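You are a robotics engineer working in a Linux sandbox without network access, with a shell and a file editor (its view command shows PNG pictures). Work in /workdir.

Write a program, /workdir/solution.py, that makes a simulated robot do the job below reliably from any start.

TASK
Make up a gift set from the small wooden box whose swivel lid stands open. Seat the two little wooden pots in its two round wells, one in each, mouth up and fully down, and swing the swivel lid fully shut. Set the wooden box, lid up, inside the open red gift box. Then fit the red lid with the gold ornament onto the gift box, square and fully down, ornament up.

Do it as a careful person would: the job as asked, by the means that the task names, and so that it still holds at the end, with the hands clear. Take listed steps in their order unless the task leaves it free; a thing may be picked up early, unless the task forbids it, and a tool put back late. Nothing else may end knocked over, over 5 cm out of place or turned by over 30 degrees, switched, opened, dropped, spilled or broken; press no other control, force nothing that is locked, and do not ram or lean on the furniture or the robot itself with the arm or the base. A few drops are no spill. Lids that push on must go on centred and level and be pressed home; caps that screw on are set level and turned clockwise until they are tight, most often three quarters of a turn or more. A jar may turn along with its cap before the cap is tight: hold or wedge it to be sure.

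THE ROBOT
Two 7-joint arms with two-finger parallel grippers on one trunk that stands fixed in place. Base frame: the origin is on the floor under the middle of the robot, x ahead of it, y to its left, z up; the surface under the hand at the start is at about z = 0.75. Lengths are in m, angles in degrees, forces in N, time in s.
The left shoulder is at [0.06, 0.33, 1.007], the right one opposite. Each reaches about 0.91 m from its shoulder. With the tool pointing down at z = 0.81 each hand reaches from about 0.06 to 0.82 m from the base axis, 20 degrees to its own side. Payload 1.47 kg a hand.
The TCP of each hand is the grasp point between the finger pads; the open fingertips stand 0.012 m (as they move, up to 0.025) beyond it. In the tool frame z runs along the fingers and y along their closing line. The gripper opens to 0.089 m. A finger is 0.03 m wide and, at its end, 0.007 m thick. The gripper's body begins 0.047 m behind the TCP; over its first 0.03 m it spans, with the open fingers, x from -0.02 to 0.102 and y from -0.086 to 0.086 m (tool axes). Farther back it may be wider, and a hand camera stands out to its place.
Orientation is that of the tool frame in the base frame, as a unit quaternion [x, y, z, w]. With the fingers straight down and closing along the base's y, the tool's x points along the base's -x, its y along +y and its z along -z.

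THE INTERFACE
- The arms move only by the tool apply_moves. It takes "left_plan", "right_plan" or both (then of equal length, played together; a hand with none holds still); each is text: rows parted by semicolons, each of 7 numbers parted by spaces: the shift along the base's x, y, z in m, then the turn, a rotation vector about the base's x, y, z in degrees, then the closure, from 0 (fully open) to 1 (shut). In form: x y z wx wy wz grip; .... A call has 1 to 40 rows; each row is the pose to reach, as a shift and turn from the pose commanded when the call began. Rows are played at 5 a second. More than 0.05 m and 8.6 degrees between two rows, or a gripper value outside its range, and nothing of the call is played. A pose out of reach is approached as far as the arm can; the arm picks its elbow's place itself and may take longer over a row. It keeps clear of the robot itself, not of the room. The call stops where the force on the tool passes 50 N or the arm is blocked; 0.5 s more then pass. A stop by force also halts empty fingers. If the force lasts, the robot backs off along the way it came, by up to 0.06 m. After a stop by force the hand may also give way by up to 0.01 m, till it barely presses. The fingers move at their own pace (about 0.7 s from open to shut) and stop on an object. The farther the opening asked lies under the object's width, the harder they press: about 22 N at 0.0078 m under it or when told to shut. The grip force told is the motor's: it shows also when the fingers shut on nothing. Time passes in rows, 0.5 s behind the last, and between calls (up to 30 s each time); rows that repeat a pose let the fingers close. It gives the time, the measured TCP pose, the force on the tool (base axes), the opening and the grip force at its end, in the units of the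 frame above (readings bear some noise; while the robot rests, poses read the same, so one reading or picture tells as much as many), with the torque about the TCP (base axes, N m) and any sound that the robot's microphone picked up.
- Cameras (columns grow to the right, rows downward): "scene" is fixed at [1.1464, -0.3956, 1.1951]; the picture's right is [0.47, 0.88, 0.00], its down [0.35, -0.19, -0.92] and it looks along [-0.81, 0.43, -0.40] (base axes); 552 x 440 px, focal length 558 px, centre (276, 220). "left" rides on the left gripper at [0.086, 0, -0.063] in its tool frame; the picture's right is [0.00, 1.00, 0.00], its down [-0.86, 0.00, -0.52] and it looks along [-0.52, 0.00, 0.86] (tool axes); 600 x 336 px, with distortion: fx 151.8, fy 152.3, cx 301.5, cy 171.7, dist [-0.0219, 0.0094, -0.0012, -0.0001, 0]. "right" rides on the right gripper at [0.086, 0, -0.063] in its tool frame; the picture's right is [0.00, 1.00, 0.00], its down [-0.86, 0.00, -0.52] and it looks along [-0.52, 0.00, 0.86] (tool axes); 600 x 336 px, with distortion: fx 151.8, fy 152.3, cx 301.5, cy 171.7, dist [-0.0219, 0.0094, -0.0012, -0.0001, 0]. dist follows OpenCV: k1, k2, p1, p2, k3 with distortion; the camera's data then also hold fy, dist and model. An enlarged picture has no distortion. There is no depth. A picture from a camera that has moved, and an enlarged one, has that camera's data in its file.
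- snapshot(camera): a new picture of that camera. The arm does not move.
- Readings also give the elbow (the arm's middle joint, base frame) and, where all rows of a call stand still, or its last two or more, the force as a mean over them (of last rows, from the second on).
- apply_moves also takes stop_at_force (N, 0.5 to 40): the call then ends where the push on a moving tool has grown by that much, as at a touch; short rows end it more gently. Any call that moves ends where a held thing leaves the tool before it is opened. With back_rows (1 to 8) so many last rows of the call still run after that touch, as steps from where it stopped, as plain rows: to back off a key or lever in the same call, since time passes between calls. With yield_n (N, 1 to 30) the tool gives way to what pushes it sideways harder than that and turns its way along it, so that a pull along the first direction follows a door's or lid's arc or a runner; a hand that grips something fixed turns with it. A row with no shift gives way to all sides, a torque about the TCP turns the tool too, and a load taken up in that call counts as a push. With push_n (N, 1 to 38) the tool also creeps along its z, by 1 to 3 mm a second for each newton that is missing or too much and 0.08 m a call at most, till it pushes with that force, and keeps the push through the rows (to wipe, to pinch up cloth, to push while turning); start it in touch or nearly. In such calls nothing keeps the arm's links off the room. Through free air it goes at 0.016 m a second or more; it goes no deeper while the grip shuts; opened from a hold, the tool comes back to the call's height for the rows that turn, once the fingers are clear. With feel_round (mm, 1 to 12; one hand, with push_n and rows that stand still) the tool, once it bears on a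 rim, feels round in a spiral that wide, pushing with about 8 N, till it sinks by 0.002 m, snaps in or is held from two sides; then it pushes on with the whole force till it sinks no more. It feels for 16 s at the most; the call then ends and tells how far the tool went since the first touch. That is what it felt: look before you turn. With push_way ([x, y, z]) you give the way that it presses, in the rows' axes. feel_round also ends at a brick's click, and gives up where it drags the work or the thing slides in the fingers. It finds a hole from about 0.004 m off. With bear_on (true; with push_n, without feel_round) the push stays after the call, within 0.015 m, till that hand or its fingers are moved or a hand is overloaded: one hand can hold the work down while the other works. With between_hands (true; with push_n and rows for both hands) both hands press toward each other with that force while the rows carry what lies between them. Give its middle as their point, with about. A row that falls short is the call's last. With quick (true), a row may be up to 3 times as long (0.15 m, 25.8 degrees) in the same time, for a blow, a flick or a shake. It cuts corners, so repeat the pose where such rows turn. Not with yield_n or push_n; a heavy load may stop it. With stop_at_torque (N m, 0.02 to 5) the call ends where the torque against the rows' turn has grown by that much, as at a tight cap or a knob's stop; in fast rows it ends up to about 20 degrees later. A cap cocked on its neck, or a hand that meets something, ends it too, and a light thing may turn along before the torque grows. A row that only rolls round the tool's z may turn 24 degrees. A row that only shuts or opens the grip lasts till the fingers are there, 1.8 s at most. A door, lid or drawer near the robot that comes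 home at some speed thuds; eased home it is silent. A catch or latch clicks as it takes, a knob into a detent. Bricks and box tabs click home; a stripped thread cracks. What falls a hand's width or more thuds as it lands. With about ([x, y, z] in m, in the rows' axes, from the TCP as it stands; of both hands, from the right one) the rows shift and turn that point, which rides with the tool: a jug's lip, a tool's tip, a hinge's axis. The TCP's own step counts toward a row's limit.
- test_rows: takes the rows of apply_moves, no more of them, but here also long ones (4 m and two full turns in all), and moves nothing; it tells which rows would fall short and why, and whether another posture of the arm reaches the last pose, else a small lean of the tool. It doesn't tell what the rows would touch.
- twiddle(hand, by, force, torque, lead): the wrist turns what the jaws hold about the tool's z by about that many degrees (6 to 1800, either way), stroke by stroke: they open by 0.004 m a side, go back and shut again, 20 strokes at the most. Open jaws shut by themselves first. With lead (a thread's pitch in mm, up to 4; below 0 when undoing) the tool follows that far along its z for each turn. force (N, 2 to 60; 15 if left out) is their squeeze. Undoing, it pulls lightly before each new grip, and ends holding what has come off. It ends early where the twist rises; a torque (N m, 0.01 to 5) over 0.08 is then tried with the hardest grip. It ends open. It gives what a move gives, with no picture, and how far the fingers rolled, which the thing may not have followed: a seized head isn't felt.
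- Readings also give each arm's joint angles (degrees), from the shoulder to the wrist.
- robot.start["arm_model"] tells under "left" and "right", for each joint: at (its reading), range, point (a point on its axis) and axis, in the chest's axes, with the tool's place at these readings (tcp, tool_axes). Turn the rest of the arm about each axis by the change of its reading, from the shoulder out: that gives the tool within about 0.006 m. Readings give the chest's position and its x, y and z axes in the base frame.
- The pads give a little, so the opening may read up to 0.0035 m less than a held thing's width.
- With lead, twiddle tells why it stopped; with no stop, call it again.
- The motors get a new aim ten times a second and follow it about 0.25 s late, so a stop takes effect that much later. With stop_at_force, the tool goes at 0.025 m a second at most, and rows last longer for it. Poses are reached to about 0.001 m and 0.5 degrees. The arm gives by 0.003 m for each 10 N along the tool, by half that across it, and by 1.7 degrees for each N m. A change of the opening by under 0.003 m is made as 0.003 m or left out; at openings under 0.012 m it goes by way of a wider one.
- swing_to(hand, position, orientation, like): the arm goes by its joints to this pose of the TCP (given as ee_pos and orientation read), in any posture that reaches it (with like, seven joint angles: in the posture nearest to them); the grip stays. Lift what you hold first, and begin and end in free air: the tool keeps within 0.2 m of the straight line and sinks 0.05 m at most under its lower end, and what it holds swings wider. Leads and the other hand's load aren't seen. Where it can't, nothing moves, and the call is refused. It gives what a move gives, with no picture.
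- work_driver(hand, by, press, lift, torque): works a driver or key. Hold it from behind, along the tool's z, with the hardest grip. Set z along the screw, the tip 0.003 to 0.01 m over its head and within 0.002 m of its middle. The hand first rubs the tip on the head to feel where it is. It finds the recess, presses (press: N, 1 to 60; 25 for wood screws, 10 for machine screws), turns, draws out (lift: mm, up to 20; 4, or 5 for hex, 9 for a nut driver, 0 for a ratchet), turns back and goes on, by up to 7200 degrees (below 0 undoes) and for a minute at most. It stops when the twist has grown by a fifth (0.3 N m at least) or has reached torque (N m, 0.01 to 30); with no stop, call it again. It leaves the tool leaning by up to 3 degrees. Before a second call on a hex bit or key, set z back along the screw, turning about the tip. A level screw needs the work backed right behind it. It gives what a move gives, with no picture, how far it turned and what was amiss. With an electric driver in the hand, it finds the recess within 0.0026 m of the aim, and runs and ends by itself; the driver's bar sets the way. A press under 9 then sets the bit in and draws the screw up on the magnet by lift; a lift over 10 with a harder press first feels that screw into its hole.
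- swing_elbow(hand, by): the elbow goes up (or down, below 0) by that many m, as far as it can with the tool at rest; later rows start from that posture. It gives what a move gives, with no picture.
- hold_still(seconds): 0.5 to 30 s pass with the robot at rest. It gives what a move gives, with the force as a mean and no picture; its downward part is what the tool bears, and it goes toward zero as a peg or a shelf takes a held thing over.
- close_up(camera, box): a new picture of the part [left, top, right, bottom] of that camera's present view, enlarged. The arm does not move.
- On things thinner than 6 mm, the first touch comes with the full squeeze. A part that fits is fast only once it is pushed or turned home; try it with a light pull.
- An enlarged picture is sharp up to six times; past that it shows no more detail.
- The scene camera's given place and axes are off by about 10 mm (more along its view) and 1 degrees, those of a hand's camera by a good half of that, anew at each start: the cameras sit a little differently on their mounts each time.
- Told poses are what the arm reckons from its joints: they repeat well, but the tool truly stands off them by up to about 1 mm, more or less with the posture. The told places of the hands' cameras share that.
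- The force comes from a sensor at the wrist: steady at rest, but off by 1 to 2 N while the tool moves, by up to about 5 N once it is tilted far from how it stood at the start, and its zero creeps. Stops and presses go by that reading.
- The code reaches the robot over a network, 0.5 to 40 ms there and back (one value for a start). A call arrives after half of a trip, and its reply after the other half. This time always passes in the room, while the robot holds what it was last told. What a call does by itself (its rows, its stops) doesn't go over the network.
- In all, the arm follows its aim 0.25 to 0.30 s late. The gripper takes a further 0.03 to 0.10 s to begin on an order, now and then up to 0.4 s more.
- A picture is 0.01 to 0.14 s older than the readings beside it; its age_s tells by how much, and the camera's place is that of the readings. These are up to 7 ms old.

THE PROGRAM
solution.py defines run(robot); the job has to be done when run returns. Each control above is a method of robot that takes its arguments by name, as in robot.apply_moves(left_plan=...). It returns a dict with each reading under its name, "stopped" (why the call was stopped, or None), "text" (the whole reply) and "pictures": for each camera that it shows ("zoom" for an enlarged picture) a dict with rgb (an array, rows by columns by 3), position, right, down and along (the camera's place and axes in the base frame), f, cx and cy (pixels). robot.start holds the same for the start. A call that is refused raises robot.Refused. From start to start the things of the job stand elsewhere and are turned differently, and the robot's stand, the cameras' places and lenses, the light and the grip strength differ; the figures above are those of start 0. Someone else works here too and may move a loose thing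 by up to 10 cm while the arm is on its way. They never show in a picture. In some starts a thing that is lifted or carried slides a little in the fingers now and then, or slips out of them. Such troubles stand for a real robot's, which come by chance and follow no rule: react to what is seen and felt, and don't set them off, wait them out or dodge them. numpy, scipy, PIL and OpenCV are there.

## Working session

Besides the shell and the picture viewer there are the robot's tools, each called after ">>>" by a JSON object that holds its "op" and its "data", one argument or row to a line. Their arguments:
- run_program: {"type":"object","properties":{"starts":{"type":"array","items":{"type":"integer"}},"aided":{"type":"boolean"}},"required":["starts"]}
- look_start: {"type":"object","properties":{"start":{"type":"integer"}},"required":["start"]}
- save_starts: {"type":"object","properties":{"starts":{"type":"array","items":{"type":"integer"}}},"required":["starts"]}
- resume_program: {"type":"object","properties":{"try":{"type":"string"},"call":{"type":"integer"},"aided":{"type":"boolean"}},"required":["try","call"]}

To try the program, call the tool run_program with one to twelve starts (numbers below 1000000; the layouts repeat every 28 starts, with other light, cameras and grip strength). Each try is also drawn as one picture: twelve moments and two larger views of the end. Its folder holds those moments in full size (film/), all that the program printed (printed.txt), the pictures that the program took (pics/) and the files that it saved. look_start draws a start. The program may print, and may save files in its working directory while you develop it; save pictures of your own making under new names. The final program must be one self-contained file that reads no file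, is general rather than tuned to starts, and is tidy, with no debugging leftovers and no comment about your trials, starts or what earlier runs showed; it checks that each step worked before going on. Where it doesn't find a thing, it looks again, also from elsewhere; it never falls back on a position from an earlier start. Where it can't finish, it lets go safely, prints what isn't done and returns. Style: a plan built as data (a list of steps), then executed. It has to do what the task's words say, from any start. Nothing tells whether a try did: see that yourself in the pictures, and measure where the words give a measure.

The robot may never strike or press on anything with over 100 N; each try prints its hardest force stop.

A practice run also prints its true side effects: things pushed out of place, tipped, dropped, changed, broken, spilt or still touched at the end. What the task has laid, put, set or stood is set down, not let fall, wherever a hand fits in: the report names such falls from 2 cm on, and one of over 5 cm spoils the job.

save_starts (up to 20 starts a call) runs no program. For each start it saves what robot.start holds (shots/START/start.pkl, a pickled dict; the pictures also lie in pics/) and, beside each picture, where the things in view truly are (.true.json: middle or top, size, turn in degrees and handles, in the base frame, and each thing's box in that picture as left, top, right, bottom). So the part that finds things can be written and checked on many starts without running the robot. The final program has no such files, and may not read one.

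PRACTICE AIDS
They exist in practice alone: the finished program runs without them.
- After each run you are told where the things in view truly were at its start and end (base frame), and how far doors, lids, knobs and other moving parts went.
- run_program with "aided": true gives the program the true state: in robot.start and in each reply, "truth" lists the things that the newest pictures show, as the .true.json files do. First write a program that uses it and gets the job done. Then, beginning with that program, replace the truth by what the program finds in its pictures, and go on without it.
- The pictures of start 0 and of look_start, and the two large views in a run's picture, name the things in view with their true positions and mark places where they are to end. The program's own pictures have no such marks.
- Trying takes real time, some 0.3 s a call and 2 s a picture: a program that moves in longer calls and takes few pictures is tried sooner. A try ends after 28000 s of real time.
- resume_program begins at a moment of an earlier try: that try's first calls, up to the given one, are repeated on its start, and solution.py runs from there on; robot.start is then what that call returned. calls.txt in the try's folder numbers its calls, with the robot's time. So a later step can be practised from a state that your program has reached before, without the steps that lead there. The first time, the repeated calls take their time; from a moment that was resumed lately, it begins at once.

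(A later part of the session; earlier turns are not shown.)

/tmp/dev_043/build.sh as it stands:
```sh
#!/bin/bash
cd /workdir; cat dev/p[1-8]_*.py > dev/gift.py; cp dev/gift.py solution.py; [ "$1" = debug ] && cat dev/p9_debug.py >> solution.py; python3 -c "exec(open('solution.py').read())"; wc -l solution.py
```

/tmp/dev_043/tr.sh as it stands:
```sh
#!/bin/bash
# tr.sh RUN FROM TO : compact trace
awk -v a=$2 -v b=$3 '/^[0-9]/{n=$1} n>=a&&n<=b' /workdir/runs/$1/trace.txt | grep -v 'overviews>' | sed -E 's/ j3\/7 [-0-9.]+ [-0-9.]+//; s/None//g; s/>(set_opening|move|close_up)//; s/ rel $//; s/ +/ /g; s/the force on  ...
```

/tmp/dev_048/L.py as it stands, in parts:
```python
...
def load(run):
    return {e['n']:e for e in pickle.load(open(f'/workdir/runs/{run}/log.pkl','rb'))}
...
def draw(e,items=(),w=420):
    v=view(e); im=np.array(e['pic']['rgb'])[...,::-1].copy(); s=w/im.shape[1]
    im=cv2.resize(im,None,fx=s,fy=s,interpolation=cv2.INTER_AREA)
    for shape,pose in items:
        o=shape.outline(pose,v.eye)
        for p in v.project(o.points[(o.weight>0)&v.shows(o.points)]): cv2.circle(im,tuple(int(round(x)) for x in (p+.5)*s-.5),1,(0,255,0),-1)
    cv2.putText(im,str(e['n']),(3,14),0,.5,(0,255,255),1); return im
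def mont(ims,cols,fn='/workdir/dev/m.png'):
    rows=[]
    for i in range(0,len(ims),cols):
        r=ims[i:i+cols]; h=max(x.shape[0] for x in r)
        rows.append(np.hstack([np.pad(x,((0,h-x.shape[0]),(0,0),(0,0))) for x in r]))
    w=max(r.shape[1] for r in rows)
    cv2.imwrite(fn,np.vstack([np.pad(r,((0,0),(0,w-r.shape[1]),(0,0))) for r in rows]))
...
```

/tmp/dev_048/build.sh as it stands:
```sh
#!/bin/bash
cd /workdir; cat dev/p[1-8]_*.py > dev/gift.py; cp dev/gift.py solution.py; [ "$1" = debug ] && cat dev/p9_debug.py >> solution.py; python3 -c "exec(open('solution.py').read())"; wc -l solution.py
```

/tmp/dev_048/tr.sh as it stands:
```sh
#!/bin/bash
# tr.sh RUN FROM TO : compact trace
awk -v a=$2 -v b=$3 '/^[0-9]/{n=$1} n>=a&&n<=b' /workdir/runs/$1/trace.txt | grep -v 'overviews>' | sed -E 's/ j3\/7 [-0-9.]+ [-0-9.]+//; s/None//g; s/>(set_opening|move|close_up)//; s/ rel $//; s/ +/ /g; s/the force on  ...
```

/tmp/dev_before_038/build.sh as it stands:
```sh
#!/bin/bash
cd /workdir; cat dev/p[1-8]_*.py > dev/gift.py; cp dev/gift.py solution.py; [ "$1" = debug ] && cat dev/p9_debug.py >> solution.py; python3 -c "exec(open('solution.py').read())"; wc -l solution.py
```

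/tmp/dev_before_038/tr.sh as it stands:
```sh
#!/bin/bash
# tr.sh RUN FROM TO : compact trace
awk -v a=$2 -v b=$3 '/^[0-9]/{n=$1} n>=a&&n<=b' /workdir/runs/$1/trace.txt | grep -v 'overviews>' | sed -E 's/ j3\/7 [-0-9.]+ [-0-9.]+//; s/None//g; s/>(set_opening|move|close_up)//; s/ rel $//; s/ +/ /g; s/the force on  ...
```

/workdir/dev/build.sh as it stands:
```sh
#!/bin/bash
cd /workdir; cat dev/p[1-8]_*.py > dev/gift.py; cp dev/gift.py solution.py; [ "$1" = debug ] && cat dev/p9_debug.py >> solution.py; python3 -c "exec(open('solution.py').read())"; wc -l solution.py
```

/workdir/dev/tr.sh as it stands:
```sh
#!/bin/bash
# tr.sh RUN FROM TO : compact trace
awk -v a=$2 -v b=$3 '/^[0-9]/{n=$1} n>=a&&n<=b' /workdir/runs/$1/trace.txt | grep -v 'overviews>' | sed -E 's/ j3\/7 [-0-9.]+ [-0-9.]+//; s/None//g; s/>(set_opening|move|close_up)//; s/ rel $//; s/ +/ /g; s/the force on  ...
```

```bash
cd /workdir && for s in 96 53 73 101; do echo == $s; dev/tr.sh 049_start$s 20 100 | grep -E 'pick_pot|T wooden pot|fit Pot|press_into_well>feel' | head -34 | cut -c1-150; done
```

```text
== 96
25 43.9 seat_pot>pick_pot>reach_for>approach>travel [0.4495, -0.282, 0.845] yaw -70.2 w 0.0471
26 close_up seat_pot>pick_pot>reach_for>approach>look_at_pot
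 fit Pot [ 0.4491 -0.2798 0.7585] [0. 0.] 1.00 48.0 d [-0.7 0.5 0. ] 
27 44.7 seat_pot>pick_pot>descend [0.4493, -0.2795, 0.8447] yaw -69.6 w 0.0471
28 48.7 seat_pot>pick_pot>descend>feel [0.4495, -0.2802, 0.7785] yaw -69.6 w 0.0471
29 50.2 seat_pot>pick_pot>gauge>feel [0.4496, -0.2799, 0.7754] yaw -69.6 w 0.0471 stopped in row 5 (right hand): FORCE
30 51.0 seat_pot>pick_pot>gauge [0.4492, -0.2801, 0.7806] yaw -69.6 w 0.0471
31 52.1 seat_pot>pick_pot>pick_up>pinch [0.4492, -0.28, 0.7806] yaw -70.2 w 0.0232
32 53.3 seat_pot>pick_pot>pick_up>pinch [0.4493, -0.28, 0.7806] yaw -70.2 w 0.0431
 T wooden pot (0.473, -0.221, 0.758) -13.0 0 
47 87.6 survey_wooden_things>inspect_case>press_into_well>feel [0.5595, -0.2446, 0.8004] yaw -62.1 w 0.0
48 89.2 survey_wooden_things>inspect_case>press_into_well>feel [0.5586, -0.2451, 0.7897] yaw -62.1 w 0.0
54 99.8 survey_wooden_things>inspect_case>press_into_well>feel [0.5534, -0.1995, 0.8] yaw -82.1 w 0.0
55 101.3 survey_wooden_things>inspect_case>press_into_well>feel [0.5537, -0.1991, 0.7903] yaw -82.1 w 0.0
59 108.0 seat_pot>pick_pot>reach_for>approach>travel [0.4744, -0.2218, 0.847] yaw -60.3 w 0.0471
60 close_up seat_pot>pick_pot>reach_for>approach>look_at_pot
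 fit Pot [ 0.4739 -0.2219 0.7585] [0. 0.] 1.00 48.0 d [-0.5 -0.5 0. ] 
61 112.1 seat_pot>pick_pot>descend>feel [0.4742, -0.222, 0.7811] yaw -60.3 w 0.0471
62 113.6 seat_pot>pick_pot>gauge>feel [0.4745, -0.222, 0.7756] yaw -60.3 w 0.0471 stopped in row 5 (right hand): FORCE
63 114.4 seat_pot>pick_pot>gauge [0.4728, -0.2219, 0.7807] yaw -60.3 w 0.0471
64 116.3 seat_pot>pick_pot>pick_up>pinch [0.4733, -0.2217, 0.7809] yaw -60.3 w 0.0319
65 117.7 seat_pot>pick_pot>pick_up [0.4733, -0.2218, 0.8278] yaw -60.3 w 0.0319
 T wooden pot (0.558, -0.243, 0.805) -15.0 0 rel [ 1.3 -0.6 20. ]
 T wooden pot (0.558, -0.244, 0.789) -15.0 0 rel [ 0.6 -1. 20.5]
75 130.3 seat_pot>press_into_well>feel [0.5605, -0.2443, 0.7961] yaw -61.5 w 0.0 stopped in row 15 (right hand): FORCE
 T wooden pot (0.559, -0.244, 0.761) -22.0 0 
79 135.0 seat_pot>pick_pot>reach_for>approach>travel [0.4112, -0.3335, 0.8479] yaw -100.3 w 0.0471
80 close_up seat_pot>pick_pot>reach_for>approach>look_at_pot
 fit Pot [ 0.4122 -0.3337 0.7585] [0. 0.] 1.00 48.0 d [-0.4 -0. 0. ] 
81 139.0 seat_pot>pick_pot>descend>feel [0.413, -0.3334, 0.7813] yaw -100.0 w 0.0471
82 140.6 seat_pot>pick_pot>gauge>feel [0.4133, -0.3334, 0.7756] yaw -100.0 w 0.0471 stopped in row 5 (right hand): FORCE
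83 141.4 seat_pot>pick_pot>gauge [0.4121, -0.3335, 0.7805] yaw -100.0 w 0.0471
84 142.8 seat_pot>pick_pot>pick_up>pinch [0.4121, -0.3335, 0.7805] yaw -100.0 w 0.0329
85 144.2 seat_pot>pick_pot>pick_up [0.4125, -0.3335, 0.8281] yaw -99.8 w 0.0329
== 53
25 47.3 seat_pot>pick_pot>reach_for>approach>travel [0.5174, -0.3034, 0.8452] yaw -30.3 w 0.0473
26 close_up seat_pot>pick_pot>reach_for>approach>look_at_pot
 fit Pot [ 0.5165 -0.3014 0.7585] [0. 0.] 1.00 48.0 d [-1.7 0.2 0. ] 
27 48.0 seat_pot>pick_pot>descend [0.5165, -0.3013, 0.8448] yaw -29.7 w 0.0473
28 52.0 seat_pot>pick_pot>descend>feel [0.5166, -0.3019, 0.779] yaw -29.8 w 0.0473
29 53.4 seat_pot>pick_pot>gauge>feel [0.5166, -0.3019, 0.7744] yaw -29.8 w 0.0473 stopped in row 4 (right hand): FORCE
30 54.1 seat_pot>pick_pot>gauge [0.5162, -0.3019, 0.7798] yaw -29.7 w 0.0473
31 55.9 seat_pot>pick_pot>pick_up>pinch [0.5162, -0.3019, 0.7797] yaw -30.3 w 0.0325
32 57.4 seat_pot>pick_pot>pick_up [0.5161, -0.3015, 0.8268] yaw -30.3 w 0.032
 T wooden pot (0.559, -0.209, 0.806) -42.0 2 rel [ 0.1 -0.8 18.9]
 T wooden pot (0.56, -0.21, 0.79) -42.0 2 rel [-0. -0.9 19.5]
42 70.8 seat_pot>press_into_well>feel [0.5604, -0.2079, 0.7947] yaw -28.2 w 0.0 stopped in row 15 (right hand): FORCE
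 T wooden pot (0.558, -0.212, 0.761) -50.0 0 
46 75.5 seat_pot>pick_pot>reach_for>approach>travel [0.5847, -0.3919, 0.8463] yaw -70.1 w 0.0473
47 close_up seat_pot>pick_pot>reach_for>approach>look_at_pot
 fit Pot [ 0.5821 -0.3927 0.7585] [0. 0.] 1.00 48.0 d [-2.7 -1.2 0. ] 
48 76.3 seat_pot>pick_pot>descend [0.5825, -0.393, 0.8463] yaw -70.1 w 0.0473
49 80.3 seat_pot>pick_pot>descend>feel [0.5814, -0.3925, 0.7794] yaw -70.0 w 0.0473
50 81.9 seat_pot>pick_pot>gauge>feel [0.5825, -0.3929, 0.7746] yaw -70.0 w 0.0473 stopped in row 5 (right hand): FORCE
51 82.7 seat_pot>pick_pot>gauge [0.581, -0.3928, 0.78] yaw -70.0 w 0.0473
52 83.8 seat_pot>pick_pot>pick_up>pinch [0.5815, -0.3929, 0.7798] yaw -70.0 w 0.0231
53 85.0 seat_pot>pick_pot>pick_up>pinch [0.5815, -0.3929, 0.7798] yaw -70.0 w 0.0432
 T wooden pot (0.643, -0.334, 0.758) -145.0 0 
68 116.4 survey_wooden_things>inspect_case>press_into_well>feel [0.5609, -0.209, 0.7987] yaw -28.4 w 0.0
69 118.1 survey_wooden_things>inspect_case>press_into_well>feel [0.5597, -0.2095, 0.7947] yaw -28.4 w 0.0 stopped in row 5 (right hand): FORCE
 T wooden pot (0.558, -0.211, 0.761) -50.0 0 
75 128.6 survey_wooden_things>inspect_case>press_into_well>feel [0.5298, -0.1753, 0.7989] yaw -48.9 w 0.0
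76 130.1 survey_wooden_things>inspect_case>press_into_well>feel [0.5299, -0.1753, 0.7893] yaw -48.9 w 0.0
80 137.4 seat_pot>pick_pot>reach_for>approach>travel [0.6474, -0.3353, 0.8468] yaw -70.0 w 0.0473
81 close_up seat_pot>pick_pot>reach_for>approach>look_at_pot
 fit Pot [ 0.6439 -0.3345 0.7585] [0. 0.] 1.00 48.0 d [-3.1 0.4 0. ] 
82 138.2 seat_pot>pick_pot>descend [0.6443, -0.3341, 0.8471] yaw -69.9 w 0.0473
83 142.1 seat_pot>pick_pot>descend>feel [0.6438, -0.3345, 0.7797] yaw -69.9 w 0.0473
84 143.7 seat_pot>pick_pot>gauge>feel [0.6439, -0.3345, 0.7748] yaw -69.9 w 0.0473 stopped in row 5 (right hand): FORCE
== 73
25 48.7 seat_pot>pick_pot>reach_for>approach>travel [0.4488, -0.1311, 0.8453] yaw -120.0 w 0.0471
26 close_up seat_pot>pick_pot>reach_for>approach>look_at_pot
 fit Pot [ 0.4474 -0.1325 0.7585] [0. 0.] 0.98 47.0 d [-1.9 -1.7 0. ] 
27 49.5 seat_pot>pick_pot>descend [0.4472, -0.1328, 0.8454] yaw -120.0 w 0.0471
28 53.5 seat_pot>pick_pot>descend>feel [0.4471, -0.1332, 0.7782] yaw -120.0 w 0.0471
29 55.1 seat_pot>pick_pot>gauge>feel [0.4475, -0.1329, 0.7723] yaw -120.0 w 0.0471 stopped in row 5 (right hand): FORCE
30 55.8 seat_pot>pick_pot>gauge [0.4463, -0.1326, 0.7782] yaw -120.0 w 0.0471
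31 57.0 seat_pot>pick_pot>pick_up>pinch [0.4471, -0.1332, 0.778] yaw -120.0 w 0.0329
32 58.3 seat_pot>pick_pot>pick_up [0.4467, -0.133, 0.8255] yaw -120.0 w 0.0329
 T wooden pot (0.53, -0.388, 0.805) -138.0 0 rel [ 2. 0.4 20.2]
 T wooden pot (0.528, -0.387, 0.789) -139.0 0 rel [ 1.4 0.4 20.2]
42 72.4 seat_pot>press_into_well>feel [0.5275, -0.3864, 0.7924] yaw -151.6 w 0.0 stopped in row 15 (right hand): FORCE
 T wooden pot (0.529, -0.387, 0.761) -133.0 0 
46 78.2 seat_pot>pick_pot>reach_for>approach>travel [0.4401, -0.0252, 0.8444] yaw -129.9 w 0.0471
47 close_up seat_pot>pick_pot>reach_for>approach>look_at_pot
 fit Pot [ 0.4381 -0.0237 0.7585] [0. 0.] 1.00 48.0 d [-1.6 0.8 0. ] 
48 82.1 seat_pot>pick_pot>descend>feel [0.4381, -0.0237, 0.7768] yaw -129.9 w 0.0471
49 83.6 seat_pot>pick_pot>gauge>feel [0.4382, -0.0234, 0.7722] yaw -129.9 w 0.0471 stopped in row 5 (right hand): FORCE
50 84.3 seat_pot>pick_pot>gauge [0.4381, -0.0239, 0.7776] yaw -129.9 w 0.0471
51 85.7 seat_pot>pick_pot>pick_up>pinch [0.4382, -0.0239, 0.7775] yaw -129.9 w 0.0232
52 86.8 seat_pot>pick_pot>pick_up>pinch [0.4382, -0.0239, 0.7775] yaw -129.9 w 0.0431
 T wooden pot (0.452, -0.099, 0.758) 72.0 0 
68 125.6 survey_wooden_things>inspect_case>press_into_well>feel [0.5276, -0.3871, 0.7969] yaw -151.6 w 0.0
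69 127.1 survey_wooden_things>inspect_case>press_into_well>feel [0.5281, -0.387, 0.7922] yaw -151.6 w 0.0 stopped in row 5 (right hand): FORCE
75 137.5 survey_wooden_things>inspect_case>press_into_well>feel [0.5716, -0.3803, 0.7961] yaw -171.7 w 0.0
76 139.0 survey_wooden_things>inspect_case>press_into_well>feel [0.5716, -0.3805, 0.7871] yaw -171.7 w 0.0
80 147.7 seat_pot>pick_pot>reach_for>approach>travel [0.4534, -0.1008, 0.8438] yaw -140.2 w 0.0471
81 close_up seat_pot>pick_pot>reach_for>approach>look_at_pot
 fit Pot [ 0.4511 -0.0988 0.7585] [0. 0.] 0.98 47.0 d [-2. 1.8 0. ] 
82 148.5 seat_pot>pick_pot>descend [0.4516, -0.0995, 0.8439] yaw -139.8 w 0.0471
83 152.4 seat_pot>pick_pot>descend>feel [0.452, -0.0995, 0.7782] yaw -139.8 w 0.0471
84 154.0 seat_pot>pick_pot>gauge>feel [0.4519, -0.0994, 0.7723] yaw -139.8 w 0.0471 stopped in row 5 (right hand): FORCE
85 154.8 seat_pot>pick_pot>gauge [0.4506, -0.0991, 0.7782] yaw -139.8 w 0.0471
86 155.9 seat_pot>pick_pot>pick_up>pinch [0.4506, -0.0991, 0.7782] yaw -139.8 w 0.0329
== 101
25 47.3 seat_pot>pick_pot>reach_for>approach>travel [0.4495, -0.1289, 0.845] yaw -120.2 w 0.0471
26 close_up seat_pot>pick_pot>reach_for>approach>look_at_pot
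 fit Pot [ 0.4472 -0.1318 0.7585] [0. 0.] 1.00 48.0 d [-0.9 -1.9 0. ] 
27 48.1 seat_pot>pick_pot>descend [0.4462, -0.1325, 0.8447] yaw -119.9 w 0.0471
28 52.8 seat_pot>pick_pot>descend>feel [0.4464, -0.1325, 0.7781] yaw -120.0 w 0.0471
29 54.3 seat_pot>pick_pot>gauge>feel [0.4464, -0.1328, 0.7733] yaw -120.0 w 0.0471 stopped in row 5 (right hand): FORCE
30 55.1 seat_pot>pick_pot>gauge [0.4468, -0.132, 0.7785] yaw -120.0 w 0.0471
31 56.5 seat_pot>pick_pot>pick_up>pinch [0.4469, -0.1319, 0.7785] yaw -120.0 w 0.0232
32 57.6 seat_pot>pick_pot>pick_up>pinch [0.4469, -0.1319, 0.7785] yaw -120.0 w 0.0432
 T wooden pot (0.417, -0.173, 0.758) -98.0 0 
48 95.9 survey_wooden_things>inspect_case>press_into_well>feel [0.527, -0.3861, 0.7977] yaw -151.6 w 0.0
49 98.3 survey_wooden_things>inspect_case>press_into_well>feel [0.5267, -0.3867, 0.7873] yaw -151.6 w 0.0
55 108.6 survey_wooden_things>inspect_case>press_into_well>feel [0.5725, -0.3795, 0.798] yaw -171.6 w 0.0
56 110.2 survey_wooden_things>inspect_case>press_into_well>feel [0.5723, -0.3797, 0.7883] yaw -171.6 w 0.0
60 118.1 seat_pot>pick_pot>reach_for>approach>travel [0.4151, -0.172, 0.8456] yaw -119.8 w 0.0471
61 close_up seat_pot>pick_pot>reach_for>approach>look_at_pot
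 fit Pot [ 0.4163 -0.1728 0.7585] [0. 0.] 1.00 48.0 d [ 0.1 -0.9 0. ] 
62 122.2 seat_pot>pick_pot>descend>feel [0.4171, -0.1724, 0.7783] yaw -119.9 w 0.0471
63 123.7 seat_pot>pick_pot>gauge>feel [0.4169, -0.1728, 0.7732] yaw -120.0 w 0.0471 stopped in row 5 (right hand): FORCE
64 124.4 seat_pot>pick_pot>gauge [0.416, -0.1724, 0.7783] yaw -119.9 w 0.0471
65 125.8 seat_pot>pick_pot>pick_up>pinch [0.4169, -0.1729, 0.778] yaw -119.9 w 0.0324
66 127.1 seat_pot>pick_pot>pick_up [0.416, -0.1725, 0.826] yaw -119.9 w 0.0324
 T wooden pot (0.528, -0.387, 0.806) -120.0 1 rel [ 0.1 0.2 18.8]
 T wooden pot (0.528, -0.387, 0.79) -121.0 1 rel [ 0. 0.5 19.3]
76 140.9 seat_pot>press_into_well>feel [0.5279, -0.3857, 0.7936] yaw -142.1 w 0.0 stopped in row 15 (right hand): FORCE
 T wooden pot (0.528, -0.387, 0.761) -98.0 0 
80 147.3 seat_pot>pick_pot>reach_for>approach>travel [0.438, -0.0239, 0.8448] yaw -129.9 w 0.0471
81 close_up seat_pot>pick_pot>reach_for>approach>look_at_pot
 fit Pot [ 0.4382 -0.024 0.7585] [0. 0.] 1.00 48.0 d [-0.6 -0. 0. ] 
82 151.4 seat_pot>pick_pot>descend>feel [0.4383, -0.0246, 0.7785] yaw -129.9 w 0.0471
83 152.8 seat_pot>pick_pot>gauge>feel [0.4385, -0.0242, 0.7733] yaw -129.9 w 0.0471 stopped in row 5 (right hand): FORCE
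84 153.6 seat_pot>pick_pot>gauge [0.4384, -0.0242, 0.7784] yaw -129.9 w 0.0471
85 155.0 seat_pot>pick_pot>pick_up>pinch [0.4385, -0.0242, 0.7785] yaw -129.9 w 0.0329
86 156.3 seat_pot>pick_pot>pick_up [0.4377, -0.0244, 0.8259] yaw -129.8 w 0.0329
```

```bash
cd /workdir && for r in 030 031 032 033 034 035 036 037 042 043 048 049; do echo "$r: $(ls -d runs/${r}_* | wc -l) tries; $(cat runs/${r}_*/printed.txt | grep -v 'cpu\|made up' | sed 's/.*: //' | sort | uniq -c | sort -rn | head -6 | tr -s ' ' | tr '\n' ';')"; done; grep -H . runs/*_start{53,73}/printed.txt | grep -v cpu
```

```text
030: 12 tries;  3 the right hand cannot get there; 2 the fingers did not close on the pot; 1 the wooden box slipped out of the fingers; 1 the pot slipped out of the fingers; 1 the fingers met something on their way down; 1 the fingers did not close on the red lid;
031: 3 tries;  3 the fingers met something on their way down; 3 forced draw wooden box (58, array([-0.06, 0. , 0. ])); 1 the right hand cannot get there; 1 the left hand cannot get there; 1 the fingers did not close on the pot; 1 forced draw red lid (0, array([-0.04, 0. , 0. ]));
032: 1 tries;  1 the right hand fell short of its aim; 1 [ 0.6503 -0.2318 0.8081] [-0.7, 0.8, 1.1] [('swivel lid', [0.664, -0.232, 0.78], None, None, 0.1), ('wooden box', [0.664, -0.232, 0.763], -48.0, 0, None)]; 1 Traceback (most recent call last):; 1 6 [ 0.633 -0.2314 0.8078] [1.5, 0.6, 6.5] [('swivel lid', [0.652, -0.231, 0.78], None, None, -0.0), ('wooden box', [0.652, -0.231, 0.763], -47.0, 0, None)]; 1 16 [ 0.5961 -0.2311 0.8073] [3.6, 0.8, 15.7] [('swivel lid', [0.622, -0.229, 0.78], None, None, -0.0), ('wooden box', [0.622, -0.229, 0.763], -47.0, 0, None)]; 1 10 [ 0.6145 -0.2316 0.8078] [3.0, 0.2, 10.2] [('swivel lid', [0.639, -0.231, 0.78], None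, None, -0.0), ('wooden box', [0.639, -0.231, 0.763], -47.0, 0, None)];
033: 1 tries;  1 []; 1 [-0.0006 -0.0005 -0.007 ] [31.7, 23.0, -15.5, 130.2, -26.4, 4.2, -45.3]; 1 [-0.0004 0. -0.0085] [-12.9, 12.7, 16.3, 143.9, -24.1, 10.0, -64.2]; 1 [-0.0001 0.0001 -0.001 ] [-10.4, 22.2, 5.9, 134.6, -1.5, -1.5, -94.0]; 1 [('wooden pot', [0.619, -0.366, 0.758], -7.0, 0, None)]; 1 [('swivel lid', [0.61, -0.163, 0.78], None, None, 120.0)];
034: 1 tries;  1 pinch 0.8009 [0.0, 0.5, 0.4] [-0.06, -0.02, 0.0] [(0.779, None, None, 120.1), (0.764, 131.0, 0, None)]; 1 down 0.8008 [0.2, 0.5, 0.5] [-0.05, 0.03, 0.0] [(0.78, None, None, 120.0), (0.763, 131.0, 0, None)]; 1 air 0.845 [-0.1, 0.6, 0.2] [-0.09, 0.0, 0.0] [(0.78, None, None, 120.0), (0.763, 131.0, 0, None)]; 1 air 0.8417 [-0.3, 0.8, 0.3] [-0.11, -0.03, 0.0] [(0.78, None, None, 1.3), (0.763, 125.0, 0, None)]; 1 8 0.8012 [0.2, 0.5, 6.6] [-0.07, -0.02, 0.0] [(0.78, None, None, 71.2), (0.764, 127.0, 1, None)]; 1 4 0.8009 [-0.1, 0.3, 4.8] [-0.1, 0.08, 0.01] [(0.779, None, None, 98.1), (0.764, 126.0, 1, None)];
035: 1 tries;  1 0.003 0.8031 0.8032 0.8035 0.0479 [131.1 120. ] [120. 6.7]; 1 0.002 0.8023 0.8025 0.8024 0.0479 [123. 121.3] [118. 0.3]; 1 0.001 0.8021 0.8023 0.8022 0.0479 [120. 116.9] [115. -0.]; 1 -0.0015 0.7993 0.8008 0.8006 0.0479 [161. 61.1] [129. 26.3]; 1 -0.0007 0.8004 0.8008 0.8009 0.0479 [119. 110.1] [99. 15.];
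036: 4 tries;  2 the swivel lid stands ajar; 2 forced draw wooden box (0, array([-0.08, 0. , 0. ])); 1 forced draw wooden box (58, array([-0.1, 0. , 0. ])); 1 forced draw red lid (0, array([-0.04, 0.02, 0. ])); 1 forced draw pot None; 1 forced draw pot (58, array([-0.1, 0. , 0. ]));
037: 12 tries;  4 the fingers did not close on the pot; 1 the red lid slipped out of the fingers; 1 the pot is not where it was; 1 the fingers met something on their way down;
042: 12 tries;  5 the fingers did not close on the pot; 1 the wooden box slipped out of the fingers; 1 the right hand fell short of its aim; 1 the pot does not stand mouth up on the floor of its well;
043: 12 tries;  3 the wooden box slipped out of the fingers; 2 the wooden box is not where it was; 1 the red lid slipped out of the fingers; 1 the red lid hangs askew in the fingers; 1 the pot slipped out of the fingers; 1 the pot does not stand mouth up on the floor of its well;
048: 2 tries;  1 the wooden box slipped out of the fingers; 1 the swivel lid stands ajar;
049: 6 tries;  4 the fingers did not close on the pot; 1 the swivel lid stands ajar; 1 the pot slipped out of the fingers;
runs/030_start53/printed.txt:seat a pot in the well by the pin: the fingers did not close on the pot
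runs/030_start53/printed.txt:set the wooden box in the gift box: the fingers met something on their way down
runs/030_start53/printed.txt:The gift set is made up.
runs/034_start53/printed.txt:air 0.845 [-0.1, 0.6, 0.2] [-0.09, 0.0, 0.0] [(0.78, None, None, 120.0), (0.763, 131.0, 0, None)]
runs/034_start53/printed.txt:down 0.8008 [0.2, 0.5, 0.5] [-0.05, 0.03, 0.0] [(0.78, None, None, 120.0), (0.763, 131.0, 0, None)]
runs/034_start53/printed.txt:pinch 0.8009 [0.0, 0.5, 0.4] [-0.06, -0.02, 0.0] [(0.779, None, None, 120.1), (0.764, 131.0, 0, None)]
runs/034_start53/printed.txt:0 0.8007 [-1.8, -0.2, 5.5] [0.03, 0.15, 0.07] [(0.779, None, None, 120.3), (0.764, 131.0, 1, None)]
runs/034_start53/printed.txt:4 0.8009 [-0.1, 0.3, 4.8] [-0.1, 0.08, 0.01] [(0.779, None, None, 98.1), (0.764, 126.0, 1, None)]
runs/034_start53/printed.txt:8 0.8012 [0.2, 0.5, 6.6] [-0.07, -0.02, 0.0] [(0.78, None, None, 71.2), (0.764, 127.0, 1, None)]
runs/034_start53/printed.txt:12 0.8013 [0.3, 1.1, 4.6] [-0.14, -0.03, 0.0] [(0.78, None, None, 46.0), (0.763, 126.0, 0, None)]
runs/034_start53/printed.txt:16 0.8012 [0.3, 0.7, 6.2] [-0.18, -0.03, 0.01] [(0.78, None, None, 20.9), (0.763, 125.0, 1, None)]
runs/034_start53/printed.txt:20 0.8015 [0.7, -0.4, 5.1] [-0.09, 0.15, -0.02] [(0.78, None, None, 1.2), (0.763, 125.0, 0, None)]
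runs/034_start53/printed.txt:air 0.8417 [-0.3, 0.8, 0.3] [-0.11, -0.03, 0.0] [(0.78, None, None, 1.3), (0.763, 125.0, 0, None)]
runs/035_start53/printed.txt:0.003 0.8031 0.8032 0.8035 0.0479 [131.1 120. ] [120.    6.7]
runs/035_start53/printed.txt:0.002 0.8023 0.8025 0.8024 0.0479 [123.  121.3] [118.    0.3]
runs/035_start53/printed.txt:0.001 0.8021 0.8023 0.8022 0.0479 [120.  116.9] [115.  -0.]
runs/035_start53/printed.txt:-0.0007 0.8004 0.8008 0.8009 0.0479 [119.  110.1] [99. 15.]
runs/035_start53/printed.txt:-0.0015 0.7993 0.8008 0.8006 0.0479 [161.   61.1] [129.   26.3]
runs/049_start53/printed.txt:seat a pot in the other well: the fingers did not close on the pot
runs/049_start53/printed.txt:The gift set is made up.
runs/037_start73/printed.txt:The gift set is made up.
runs/049_start73/printed.txt:seat a pot in the other well: the fingers did not close on the pot
runs/049_start73/printed.txt:The gift set is made up.
```

```bash
cd /workdir && dev/tr.sh 049_start103 60 140 | grep -E '^[0-9]|T swivel|T filled' | grep -v 'press_into\|release' | cut -c1-150; echo; dev/tr.sh 049_start101 85 112 | grep -v ' fit' | cut -c1-150
```

```text
61 98.5 seat_pot>pick_pot>reach_for>approach>travel [0.4154, -0.018, 0.8448] yaw 119.7 w 0.0472
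62 close_up seat_pot>pick_pot>reach_for>approach>look_at_pot
63 99.3 seat_pot>pick_pot>descend [0.4151, -0.0165, 0.8451] yaw 120.3 w 0.0472
64 103.3 seat_pot>pick_pot>descend>feel [0.4163, -0.0162, 0.7785] yaw 120.3 w 0.0472
65 104.8 seat_pot>pick_pot>gauge>feel [0.4157, -0.0165, 0.7731] yaw 120.3 w 0.0472 stopped in row 5 (right hand): FORCE
66 105.5 seat_pot>pick_pot>gauge [0.4151, -0.0156, 0.7784] yaw 120.3 w 0.0472
67 106.9 seat_pot>pick_pot>pick_up>pinch [0.416, -0.0161, 0.7783] yaw 120.3 w 0.0324
68 108.2 seat_pot>pick_pot>pick_up [0.4156, -0.0159, 0.8253] yaw 120.2 w 0.0324
69 110.0 seat_pot>approach>travel [0.4142, -0.185, 0.8248] yaw 94.0 w 0.0324
70 close_up seat_pot>approach>sight_pot_and_well
71 111.4 seat_pot>feel [0.4141, -0.1841, 0.809] yaw 93.6 w 0.0324
72 close_up seat_pot>sight_pot_and_well
73 112.9 seat_pot>feel [0.4142, -0.1827, 0.8013] yaw 93.6 w 0.0324
85 134.3 shut_case>approach>travel [0.407, -0.0816, 0.8448] yaw -145.8 w 0.0625
86 close_up shut_case>approach>look_at_case
87 137.1 shut_case>descend>feel [0.408, -0.0829, 0.8016] yaw -146.0 w 0.0625
88 138.4 shut_case>pinch [0.408, -0.0829, 0.8019] yaw -146.0 w 0.0481
89 143.6 shut_case [0.4094, -0.155, 0.8021] yaw 87.3 w 0.0481 heard: thud
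90 145.2 shut_case [0.4092, -0.1551, 0.802] yaw 87.2 w 0.0619
91 146.3 shut_case>rise [0.4072, -0.1553, 0.8423] yaw 87.2 w 0.0619
92 147.7 shut_case [0.4072, -0.1557, 0.8421] yaw 87.2 w 0.0887
93 close_up shut_case>look_at_case
 T swivel lid (0.409, -0.165, 0.78) 0.1
 T filled wooden box (0.409, -0.165, 0.763) -93.0 0 
94 snapshot shut_case>look_at_case>snapshot
95 155.2 pack_case>pick_case>reach_for>approach>travel [0.4107, -0.1635, 0.8454] yaw -100.9 w 0.0619
96 155.9 pack_case>pick_case>reach_for>approach>travel [0.4095, -0.1634, 0.8457] yaw -93.4 w 0.0619
97 close_up pack_case>pick_case>reach_for>approach>look>look_at_case
106 169.3 survey_wooden_things>swing [0.569, 0.0819, 0.92] yaw 13.9 w 0.0887
107 close_up survey_wooden_things
108 180.7 survey_wooden_things>inspect_case>study_case>approach>travel [0.4082, -0.1659, 0.8448] yaw -92.4 w 0.0619
109 close_up survey_wooden_things>inspect_case>study_case>approach>look_at_case
110 182.5 pack_case>pick_case>reach_for>approach>travel [0.4087, -0.1672, 0.8453] yaw -93.0 w 0.0619
111 close_up pack_case>pick_case>reach_for>approach>look>look_at_case
112 186.5 pack_case>pick_case>descend>feel [0.4077, -0.1656, 0.7822] yaw -91.5 w 0.0619
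113 187.9 pack_case>pick_case>pick_up>pinch [0.4075, -0.1656, 0.7823] yaw -91.5 w 0.0481
114 189.9 pack_case>pick_case>pick_up [0.4076, -0.1654, 0.8462] yaw -91.5 w 0.0481
115 191.9 pack_case>travel [0.5691, -0.0548, 0.8462] yaw -89.7 w 0.0481
116 193.8 pack_case>approach>travel [0.5686, 0.0804, 0.8459] yaw -89.7 w 0.0481
117 close_up pack_case>approach>look_at_gift>look_at_red
 T swivel lid (0.568, 0.081, 0.844) 0.1 rel [ 0.6 -0.6 1.8]
 T filled wooden box (0.568, 0.081, 0.827) -90.0 0 rel [ 0.6 -0.5 18.8]
118 194.7 pack_case>stand_load [0.5697, 0.0791, 0.8461] yaw -89.7 w 0.0481
119 198.0 pack_case>stand_load>feel [0.57, 0.0791, 0.7941] yaw -89.7 w 0.0481
120 200.2 pack_case>stand_load>feel [0.57, 0.0795, 0.786] yaw -89.7 w 0.0481 stopped in row 8 (right hand): FORCE
121 201.2 pack_case>stand_load>feel>check_load [0.5699, 0.0795, 0.786] yaw -89.7 w 0.0481
124 205.2 pack_case>stand_load>rise [0.5695, 0.0796, 0.8454] yaw -89.7 w 0.058
125 206.5 pack_case>rise [0.5692, 0.0796, 0.9202] yaw -89.7 w 0.0887
126 close_up pack_case
 T swivel lid (0.57, 0.08, 0.784) 0.1
 T filled wooden box (0.57, 0.08, 0.767) -90.0 0 
127 209.7 take_arm>park>swing [0.3308, -0.5197, 1.0201] yaw -94.8 w 0.0887
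132 218.4 calibrate>swing [0.5459, 0.1513, 0.9405] yaw 179.7 w 0.0887
133 close_up calibrate
134 220.2 calibrate>swing [0.5061, 0.0816, 0.9203] yaw 115.8 w 0.0887
135 close_up calibrate
136 222.1 calibrate>swing [0.5763, 0.1313, 0.9495] yaw 63.9 w 0.0887
137 close_up calibrate
138 224.2 calibrate>swing [0.5962, 0.0412, 0.9295] yaw 31.7 w 0.0887
139 close_up calibrate
140 225.6 calibrate>swing [0.5468, 0.0825, 0.9004] yaw -2.1 w 0.0887

85 155.0 seat_pot>pick_pot>pick_up>pinch [0.4385, -0.0242, 0.7785] yaw -129.9 w 0.0329
86 156.3 seat_pot>pick_pot>pick_up [0.4377, -0.0244, 0.8259] yaw -129.8 w 0.0329
87 158.4 seat_pot>approach>travel [0.5259, -0.2588, 0.8251] yaw -157.2 w 0.0232 stopped in row 9 (right hand): the held thing left the tool; the comma
88 159.5 seat_pot>approach>travel>check_load [0.5261, -0.2588, 0.8248] yaw -157.2 w 0.0232
 T wooden pot (0.506, -0.205, 0.758) 36.0 0 
97 175.1 survey_wooden_things>swing [0.5697, 0.0298, 0.9208] yaw 10.4 w 0.0888
98 close_up survey_wooden_things
99 190.3 survey_wooden_things>inspect_case>study_case>approach>travel [0.5507, -0.3505, 0.85] yaw -158.0 w 0.0621
100 191.2 survey_wooden_things>inspect_case>study_case>approach>travel [0.5506, -0.3834, 0.8455] yaw -171.9 w 0.0621
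101 close_up survey_wooden_things>inspect_case>study_case>approach>look_at_case
102 192.9 survey_wooden_things>inspect_case>travel [0.5272, -0.387, 0.8453] yaw -141.8 w 0.0621
103 194.3 survey_wooden_things>inspect_case>press_into_well [0.5273, -0.387, 0.8454] yaw -141.9 w 0.0
104 199.6 survey_wooden_things>inspect_case>press_into_well>feel [0.5272, -0.3876, 0.798] yaw -141.9 w 0.0
105 201.2 survey_wooden_things>inspect_case>press_into_well>feel [0.5272, -0.3868, 0.7933] yaw -141.9 w 0.0 stopped in row 5 (right hand): FORCE
106 202.4 survey_wooden_things>inspect_case>press_into_well>rise [0.527, -0.387, 0.846] yaw -141.9 w 0.0
107 204.0 survey_wooden_things>inspect_case>press_into_well [0.5271, -0.387, 0.845] yaw -141.9 w 0.0621
108 close_up survey_wooden_things>inspect_case>press_into_well
109 205.7 survey_wooden_things>inspect_case>travel [0.5716, -0.3802, 0.8446] yaw -171.6 w 0.0621
110 206.8 survey_wooden_things>inspect_case>press_into_well [0.572, -0.3801, 0.8454] yaw -171.6 w 0.0
111 212.2 survey_wooden_things>inspect_case>press_into_well>feel [0.5725, -0.3802, 0.7979] yaw -171.6 w 0.0
112 213.7 survey_wooden_things>inspect_case>press_into_well>feel [0.5726, -0.3799, 0.7883] yaw -171.6 w 0.0
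```

```bash
cd /workdir && dev/tr.sh 049_start103 93 111 | grep -E 'close_up|snapshot|fit Case' | cut -c1-120; python3 - <<'E'
import sys; sys.path.insert(0,'dev')
from L import *
L=load('049_start103')
mont([draw(L[n],[],480) for n in (93,97,109,111)],2)
E
```

```text
93 close_up shut_case>look_at_case
 fit Case [ 0.4165 -0.1603 0.75 ] [-82.7 -11.2] 0.51 68.0 d [4.2 2.1 0. ] 
94 snapshot shut_case>look_at_case>snapshot
97 close_up pack_case>pick_case>reach_for>approach>look>look_at_case
 fit Case [ 0.4096 -0.1645 0.75 ] [86.6 3.8] 0.77 94.0 d [-0.2 -0.5 0. ] 
 fit Case [ 0.4096 -0.1645 0.75 ] [86.6 3.8] 0.77 94.0 d [-0. 0. 0.] 
 fit Case [ 0.4096 -0.1645 0.75 ] [86.6 3.8] 0.77 94.0 d [-1. -0.3 0. ] 
 fit Case [ 0.4154 -0.1627 0.75 ] [79.3 10.9] 0.52 70.0 d [-0.1 0.1 0. ] 
 fit Case [ 0.4154 -0.1627 0.75 ] [79.4 10.9] 0.52 70.0 d [-5.2 -0.7 0. ] 
 fit Case [ 0.4654 -0.1814 0.75 ] [13.2 77. ] 0.32 69.0 d [-0. 0.1 0. ] 
 fit Case [ 0.4056 -0.1659 0.75 ] [269. 1.3] 0.66 81.0 d [3. 1.3 0. ] 
 fit Case [ 0.4013 -0.1675 0.75 ] [258.6 8.9] 0.65 85.0 d [3.7 1.1 0. ] 
 fit Case [ 0.3953 -0.1684 0.75 ] [251.5 16. ] 0.59 83.0 d [2.7 1.1 0. ] 
 fit Case [ 0.3424 -0.121 0.75 ] [158.5 108.9] 0.46 99.0 d [4. 5.4 0. ] 
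107 close_up survey_wooden_things
109 close_up survey_wooden_things>inspect_case>study_case>approach>look_at_case
 fit Case [ 0.4083 -0.1659 0.75 ] [87.1 0.2] 0.91 106.0 d [ 0. -1.1 0. ] 
 fit Case [ 0.4083 -0.1659 0.75 ] [87.1 0.2] 0.92 107.0 d [0. 0. 0.] 
 fit Case [ 0.409 -0.1656 0.75 ] [86.3 1.1] 0.92 115.5 d [-3.2 -1. 0. ] 
 fit Case [ 0.4146 -0.164 0.75 ] [79.4 7.8] 0.55 70.0 d [-2.7 -0.5 0. ] 
 fit Case [ 0.4146 -0.164 0.75 ] [79.4 7.8] 0.55 70.0 d [-7.8 -1.1 0. ] 
 fit Case [ 0.4643 -0.1825 0.75 ] [13.7 73.5] 0.41 89.0 d [-0.4 0.2 0. ] 
 fit Case [ 0.4067 -0.1665 0.75 ] [265.6 1.8] 0.89 108.0 d [2.6 0.8 0. ] 
 fit Case [ 0.4034 -0.1675 0.75 ] [261.4 5.9] 0.65 79.0 d [4.2 0.9 0. ] 
 fit Case [ 0.3957 -0.1689 0.75 ] [252.2 15.1] 0.60 83.0 d [1.6 0.1 0. ] 
 fit Case [ 0.342 -0.1219 0.75 ] [158.9 108.5] 0.47 100.0 d [-0.3 3.8 0. ] 
111 close_up pack_case>pick_case>reach_for>approach>look>look_at_case
 fit Case [ 0.4079 -0.1656 0.75 ] [88.3 -0.9] 0.93 114.0 d [-0.4 0.3 0. ] 
 fit Case [ 0.4079 -0.1656 0.75 ] [88.3 -1. ] 0.93 115.0 d [-0. -0. 0.] 
 fit Case [ 0.4095 -0.165 0.75 ] [86.4 1. ] 0.92 115.0 d [-3.2 -1. 0. ] 
 fit Case [ 0.4152 -0.1634 0.75 ] [79.4 7.9] 0.57 73.0 d [-2.6 -0.5 0. ] 
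 fit Case [ 0.4152 -0.1633 0.75 ] [79.4 8. ] 0.56 73.0 d [-7.6 -1.1 0. ] 
 fit Case [ 0.4661 -0.1834 0.75 ] [11.3 76. ] 0.42 92.0 d [-0.6 0.6 0. ] 
 fit Case [ 0.4073 -0.1658 0.75 ] [265.7 1.7] 0.89 109.0 d [2.7 0.8 0. ] 
 fit Case [ 0.4044 -0.1667 0.75 ] [262.1 5.3] 0.69 84.0 d [4.8 1. 0. ] 
 fit Case [ 0.3968 -0.1682 0.75 ] [253. 14.4] 0.60 84.0 d [2.3 0.2 0. ] 
 fit Case [ 0.3445 -0.1055 0.75 ] [140.2 127.2] 0.53 108.0 d [-2. -5.5 0. ] 
```

View /workdir/dev/m.png

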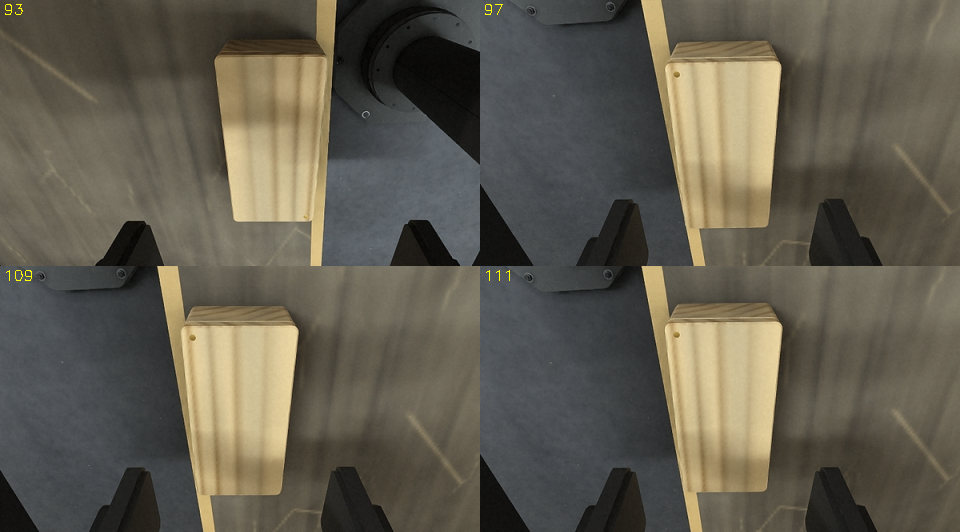

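```bash
cd /workdir && cat dev/x_drop.py
```

```text
DROPS=7
def _state(robot,arm,bench):
    arm.swing(above(bench.gift[:2]+(0,-.05),HIGH+.04),25)
    tr=robot.snapshot(camera=arm.name)['truth']
    g=lambda n:min((t for t in tr if t['name']==n and 'centre' in t),key=lambda t:distance(t['centre'],bench.gift),default={})
    b,l=g('filled wooden box'),g('swivel lid')
    return f"box {b.get('centre')} yaw {b.get('yaw')} tilt {b.get('tilt')} axis {l.get('axis')} lid {l.get('now')}"
def _run(robot):
    bench=Bench(robot); rng=robot.rng
    if execute(bench,PLAN[:3]): return
    f=open('drops.txt','w')
    for k in range(DROPS):
        try:
            arm=ready_arm(bench,'right' if way_to_case(bench.right,bench.case,bench.obstacles(bench.case)) else 'left'); pick_case(bench,arm,140)
            out=270+wrap(bench.gift[3]-270,90)
            off=rng.uniform(-.8,1)*(.05-.004*k); along=rng.uniform(-.06,.045)
            tw=rng.choice((-1,1))*(rng.uniform(0,13)+13*k)
            place=bench.gift[:2]+(0.081+off)*heading(out)+along*heading(out+90)
            yaw=min((out+tw+h for h in (0,180)),key=lambda y:abs(arm.wrist(place,y)-130))
            bench.travel(arm,above(place,arm.carry_height()),yaw)
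            arm.load=None; arm.set_opening(arm.width+.006); robot.hold_still(seconds=.5)
            print(robot.n,'drop off %.0f along %.0f twist %.0f'%(off*1e3,along*1e3,tw),'->',_state(robot,arm,bench),file=f)
        except Trouble as t:
            print(robot.n,'setup',t,file=f); empty_hands(bench,False)
        bench.case_set_down=False
        undone=execute(bench,PLAN[:4])
        print(robot.n,'     ','FAILED' if undone else 'ok',_state(robot,ready_arm(bench,'right'),bench),file=f); f.flush()
        if undone: break
```

```bash
cd /workdir && sed -e 's/DROPS=7/DROPS=6/' -e 's/off=rng.uniform(-.8,1)\*(.05-.004\*k); along=rng.uniform(-.06,.045)/off=-.05+.1*((k*5)%6+rng.uniform())\/6; along=rng.uniform(-.015,.015)/' -e 's/(rng.uniform(0,13)+13\*k)/rng.uniform(0,4)/' dev/x_drop.py > dev/x_drop2.py && diff dev/x_drop.py dev/x_drop2.py; dev/build.sh debug && cat dev/x_drop2.py >> solution.py
```

```text
2c2
< DROPS=7
---
> DROPS=6
17,18c17,18
<             off=rng.uniform(-.8,1)*(.05-.004*k); along=rng.uniform(-.06,.045)
<             tw=rng.choice((-1,1))*(rng.uniform(0,13)+13*k)
---
>             off=-.05+.1*((k*5)%6+rng.uniform())/6; along=rng.uniform(-.015,.015)
>             tw=rng.choice((-1,1))*rng.uniform(0,4)
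2087 solution.py
```

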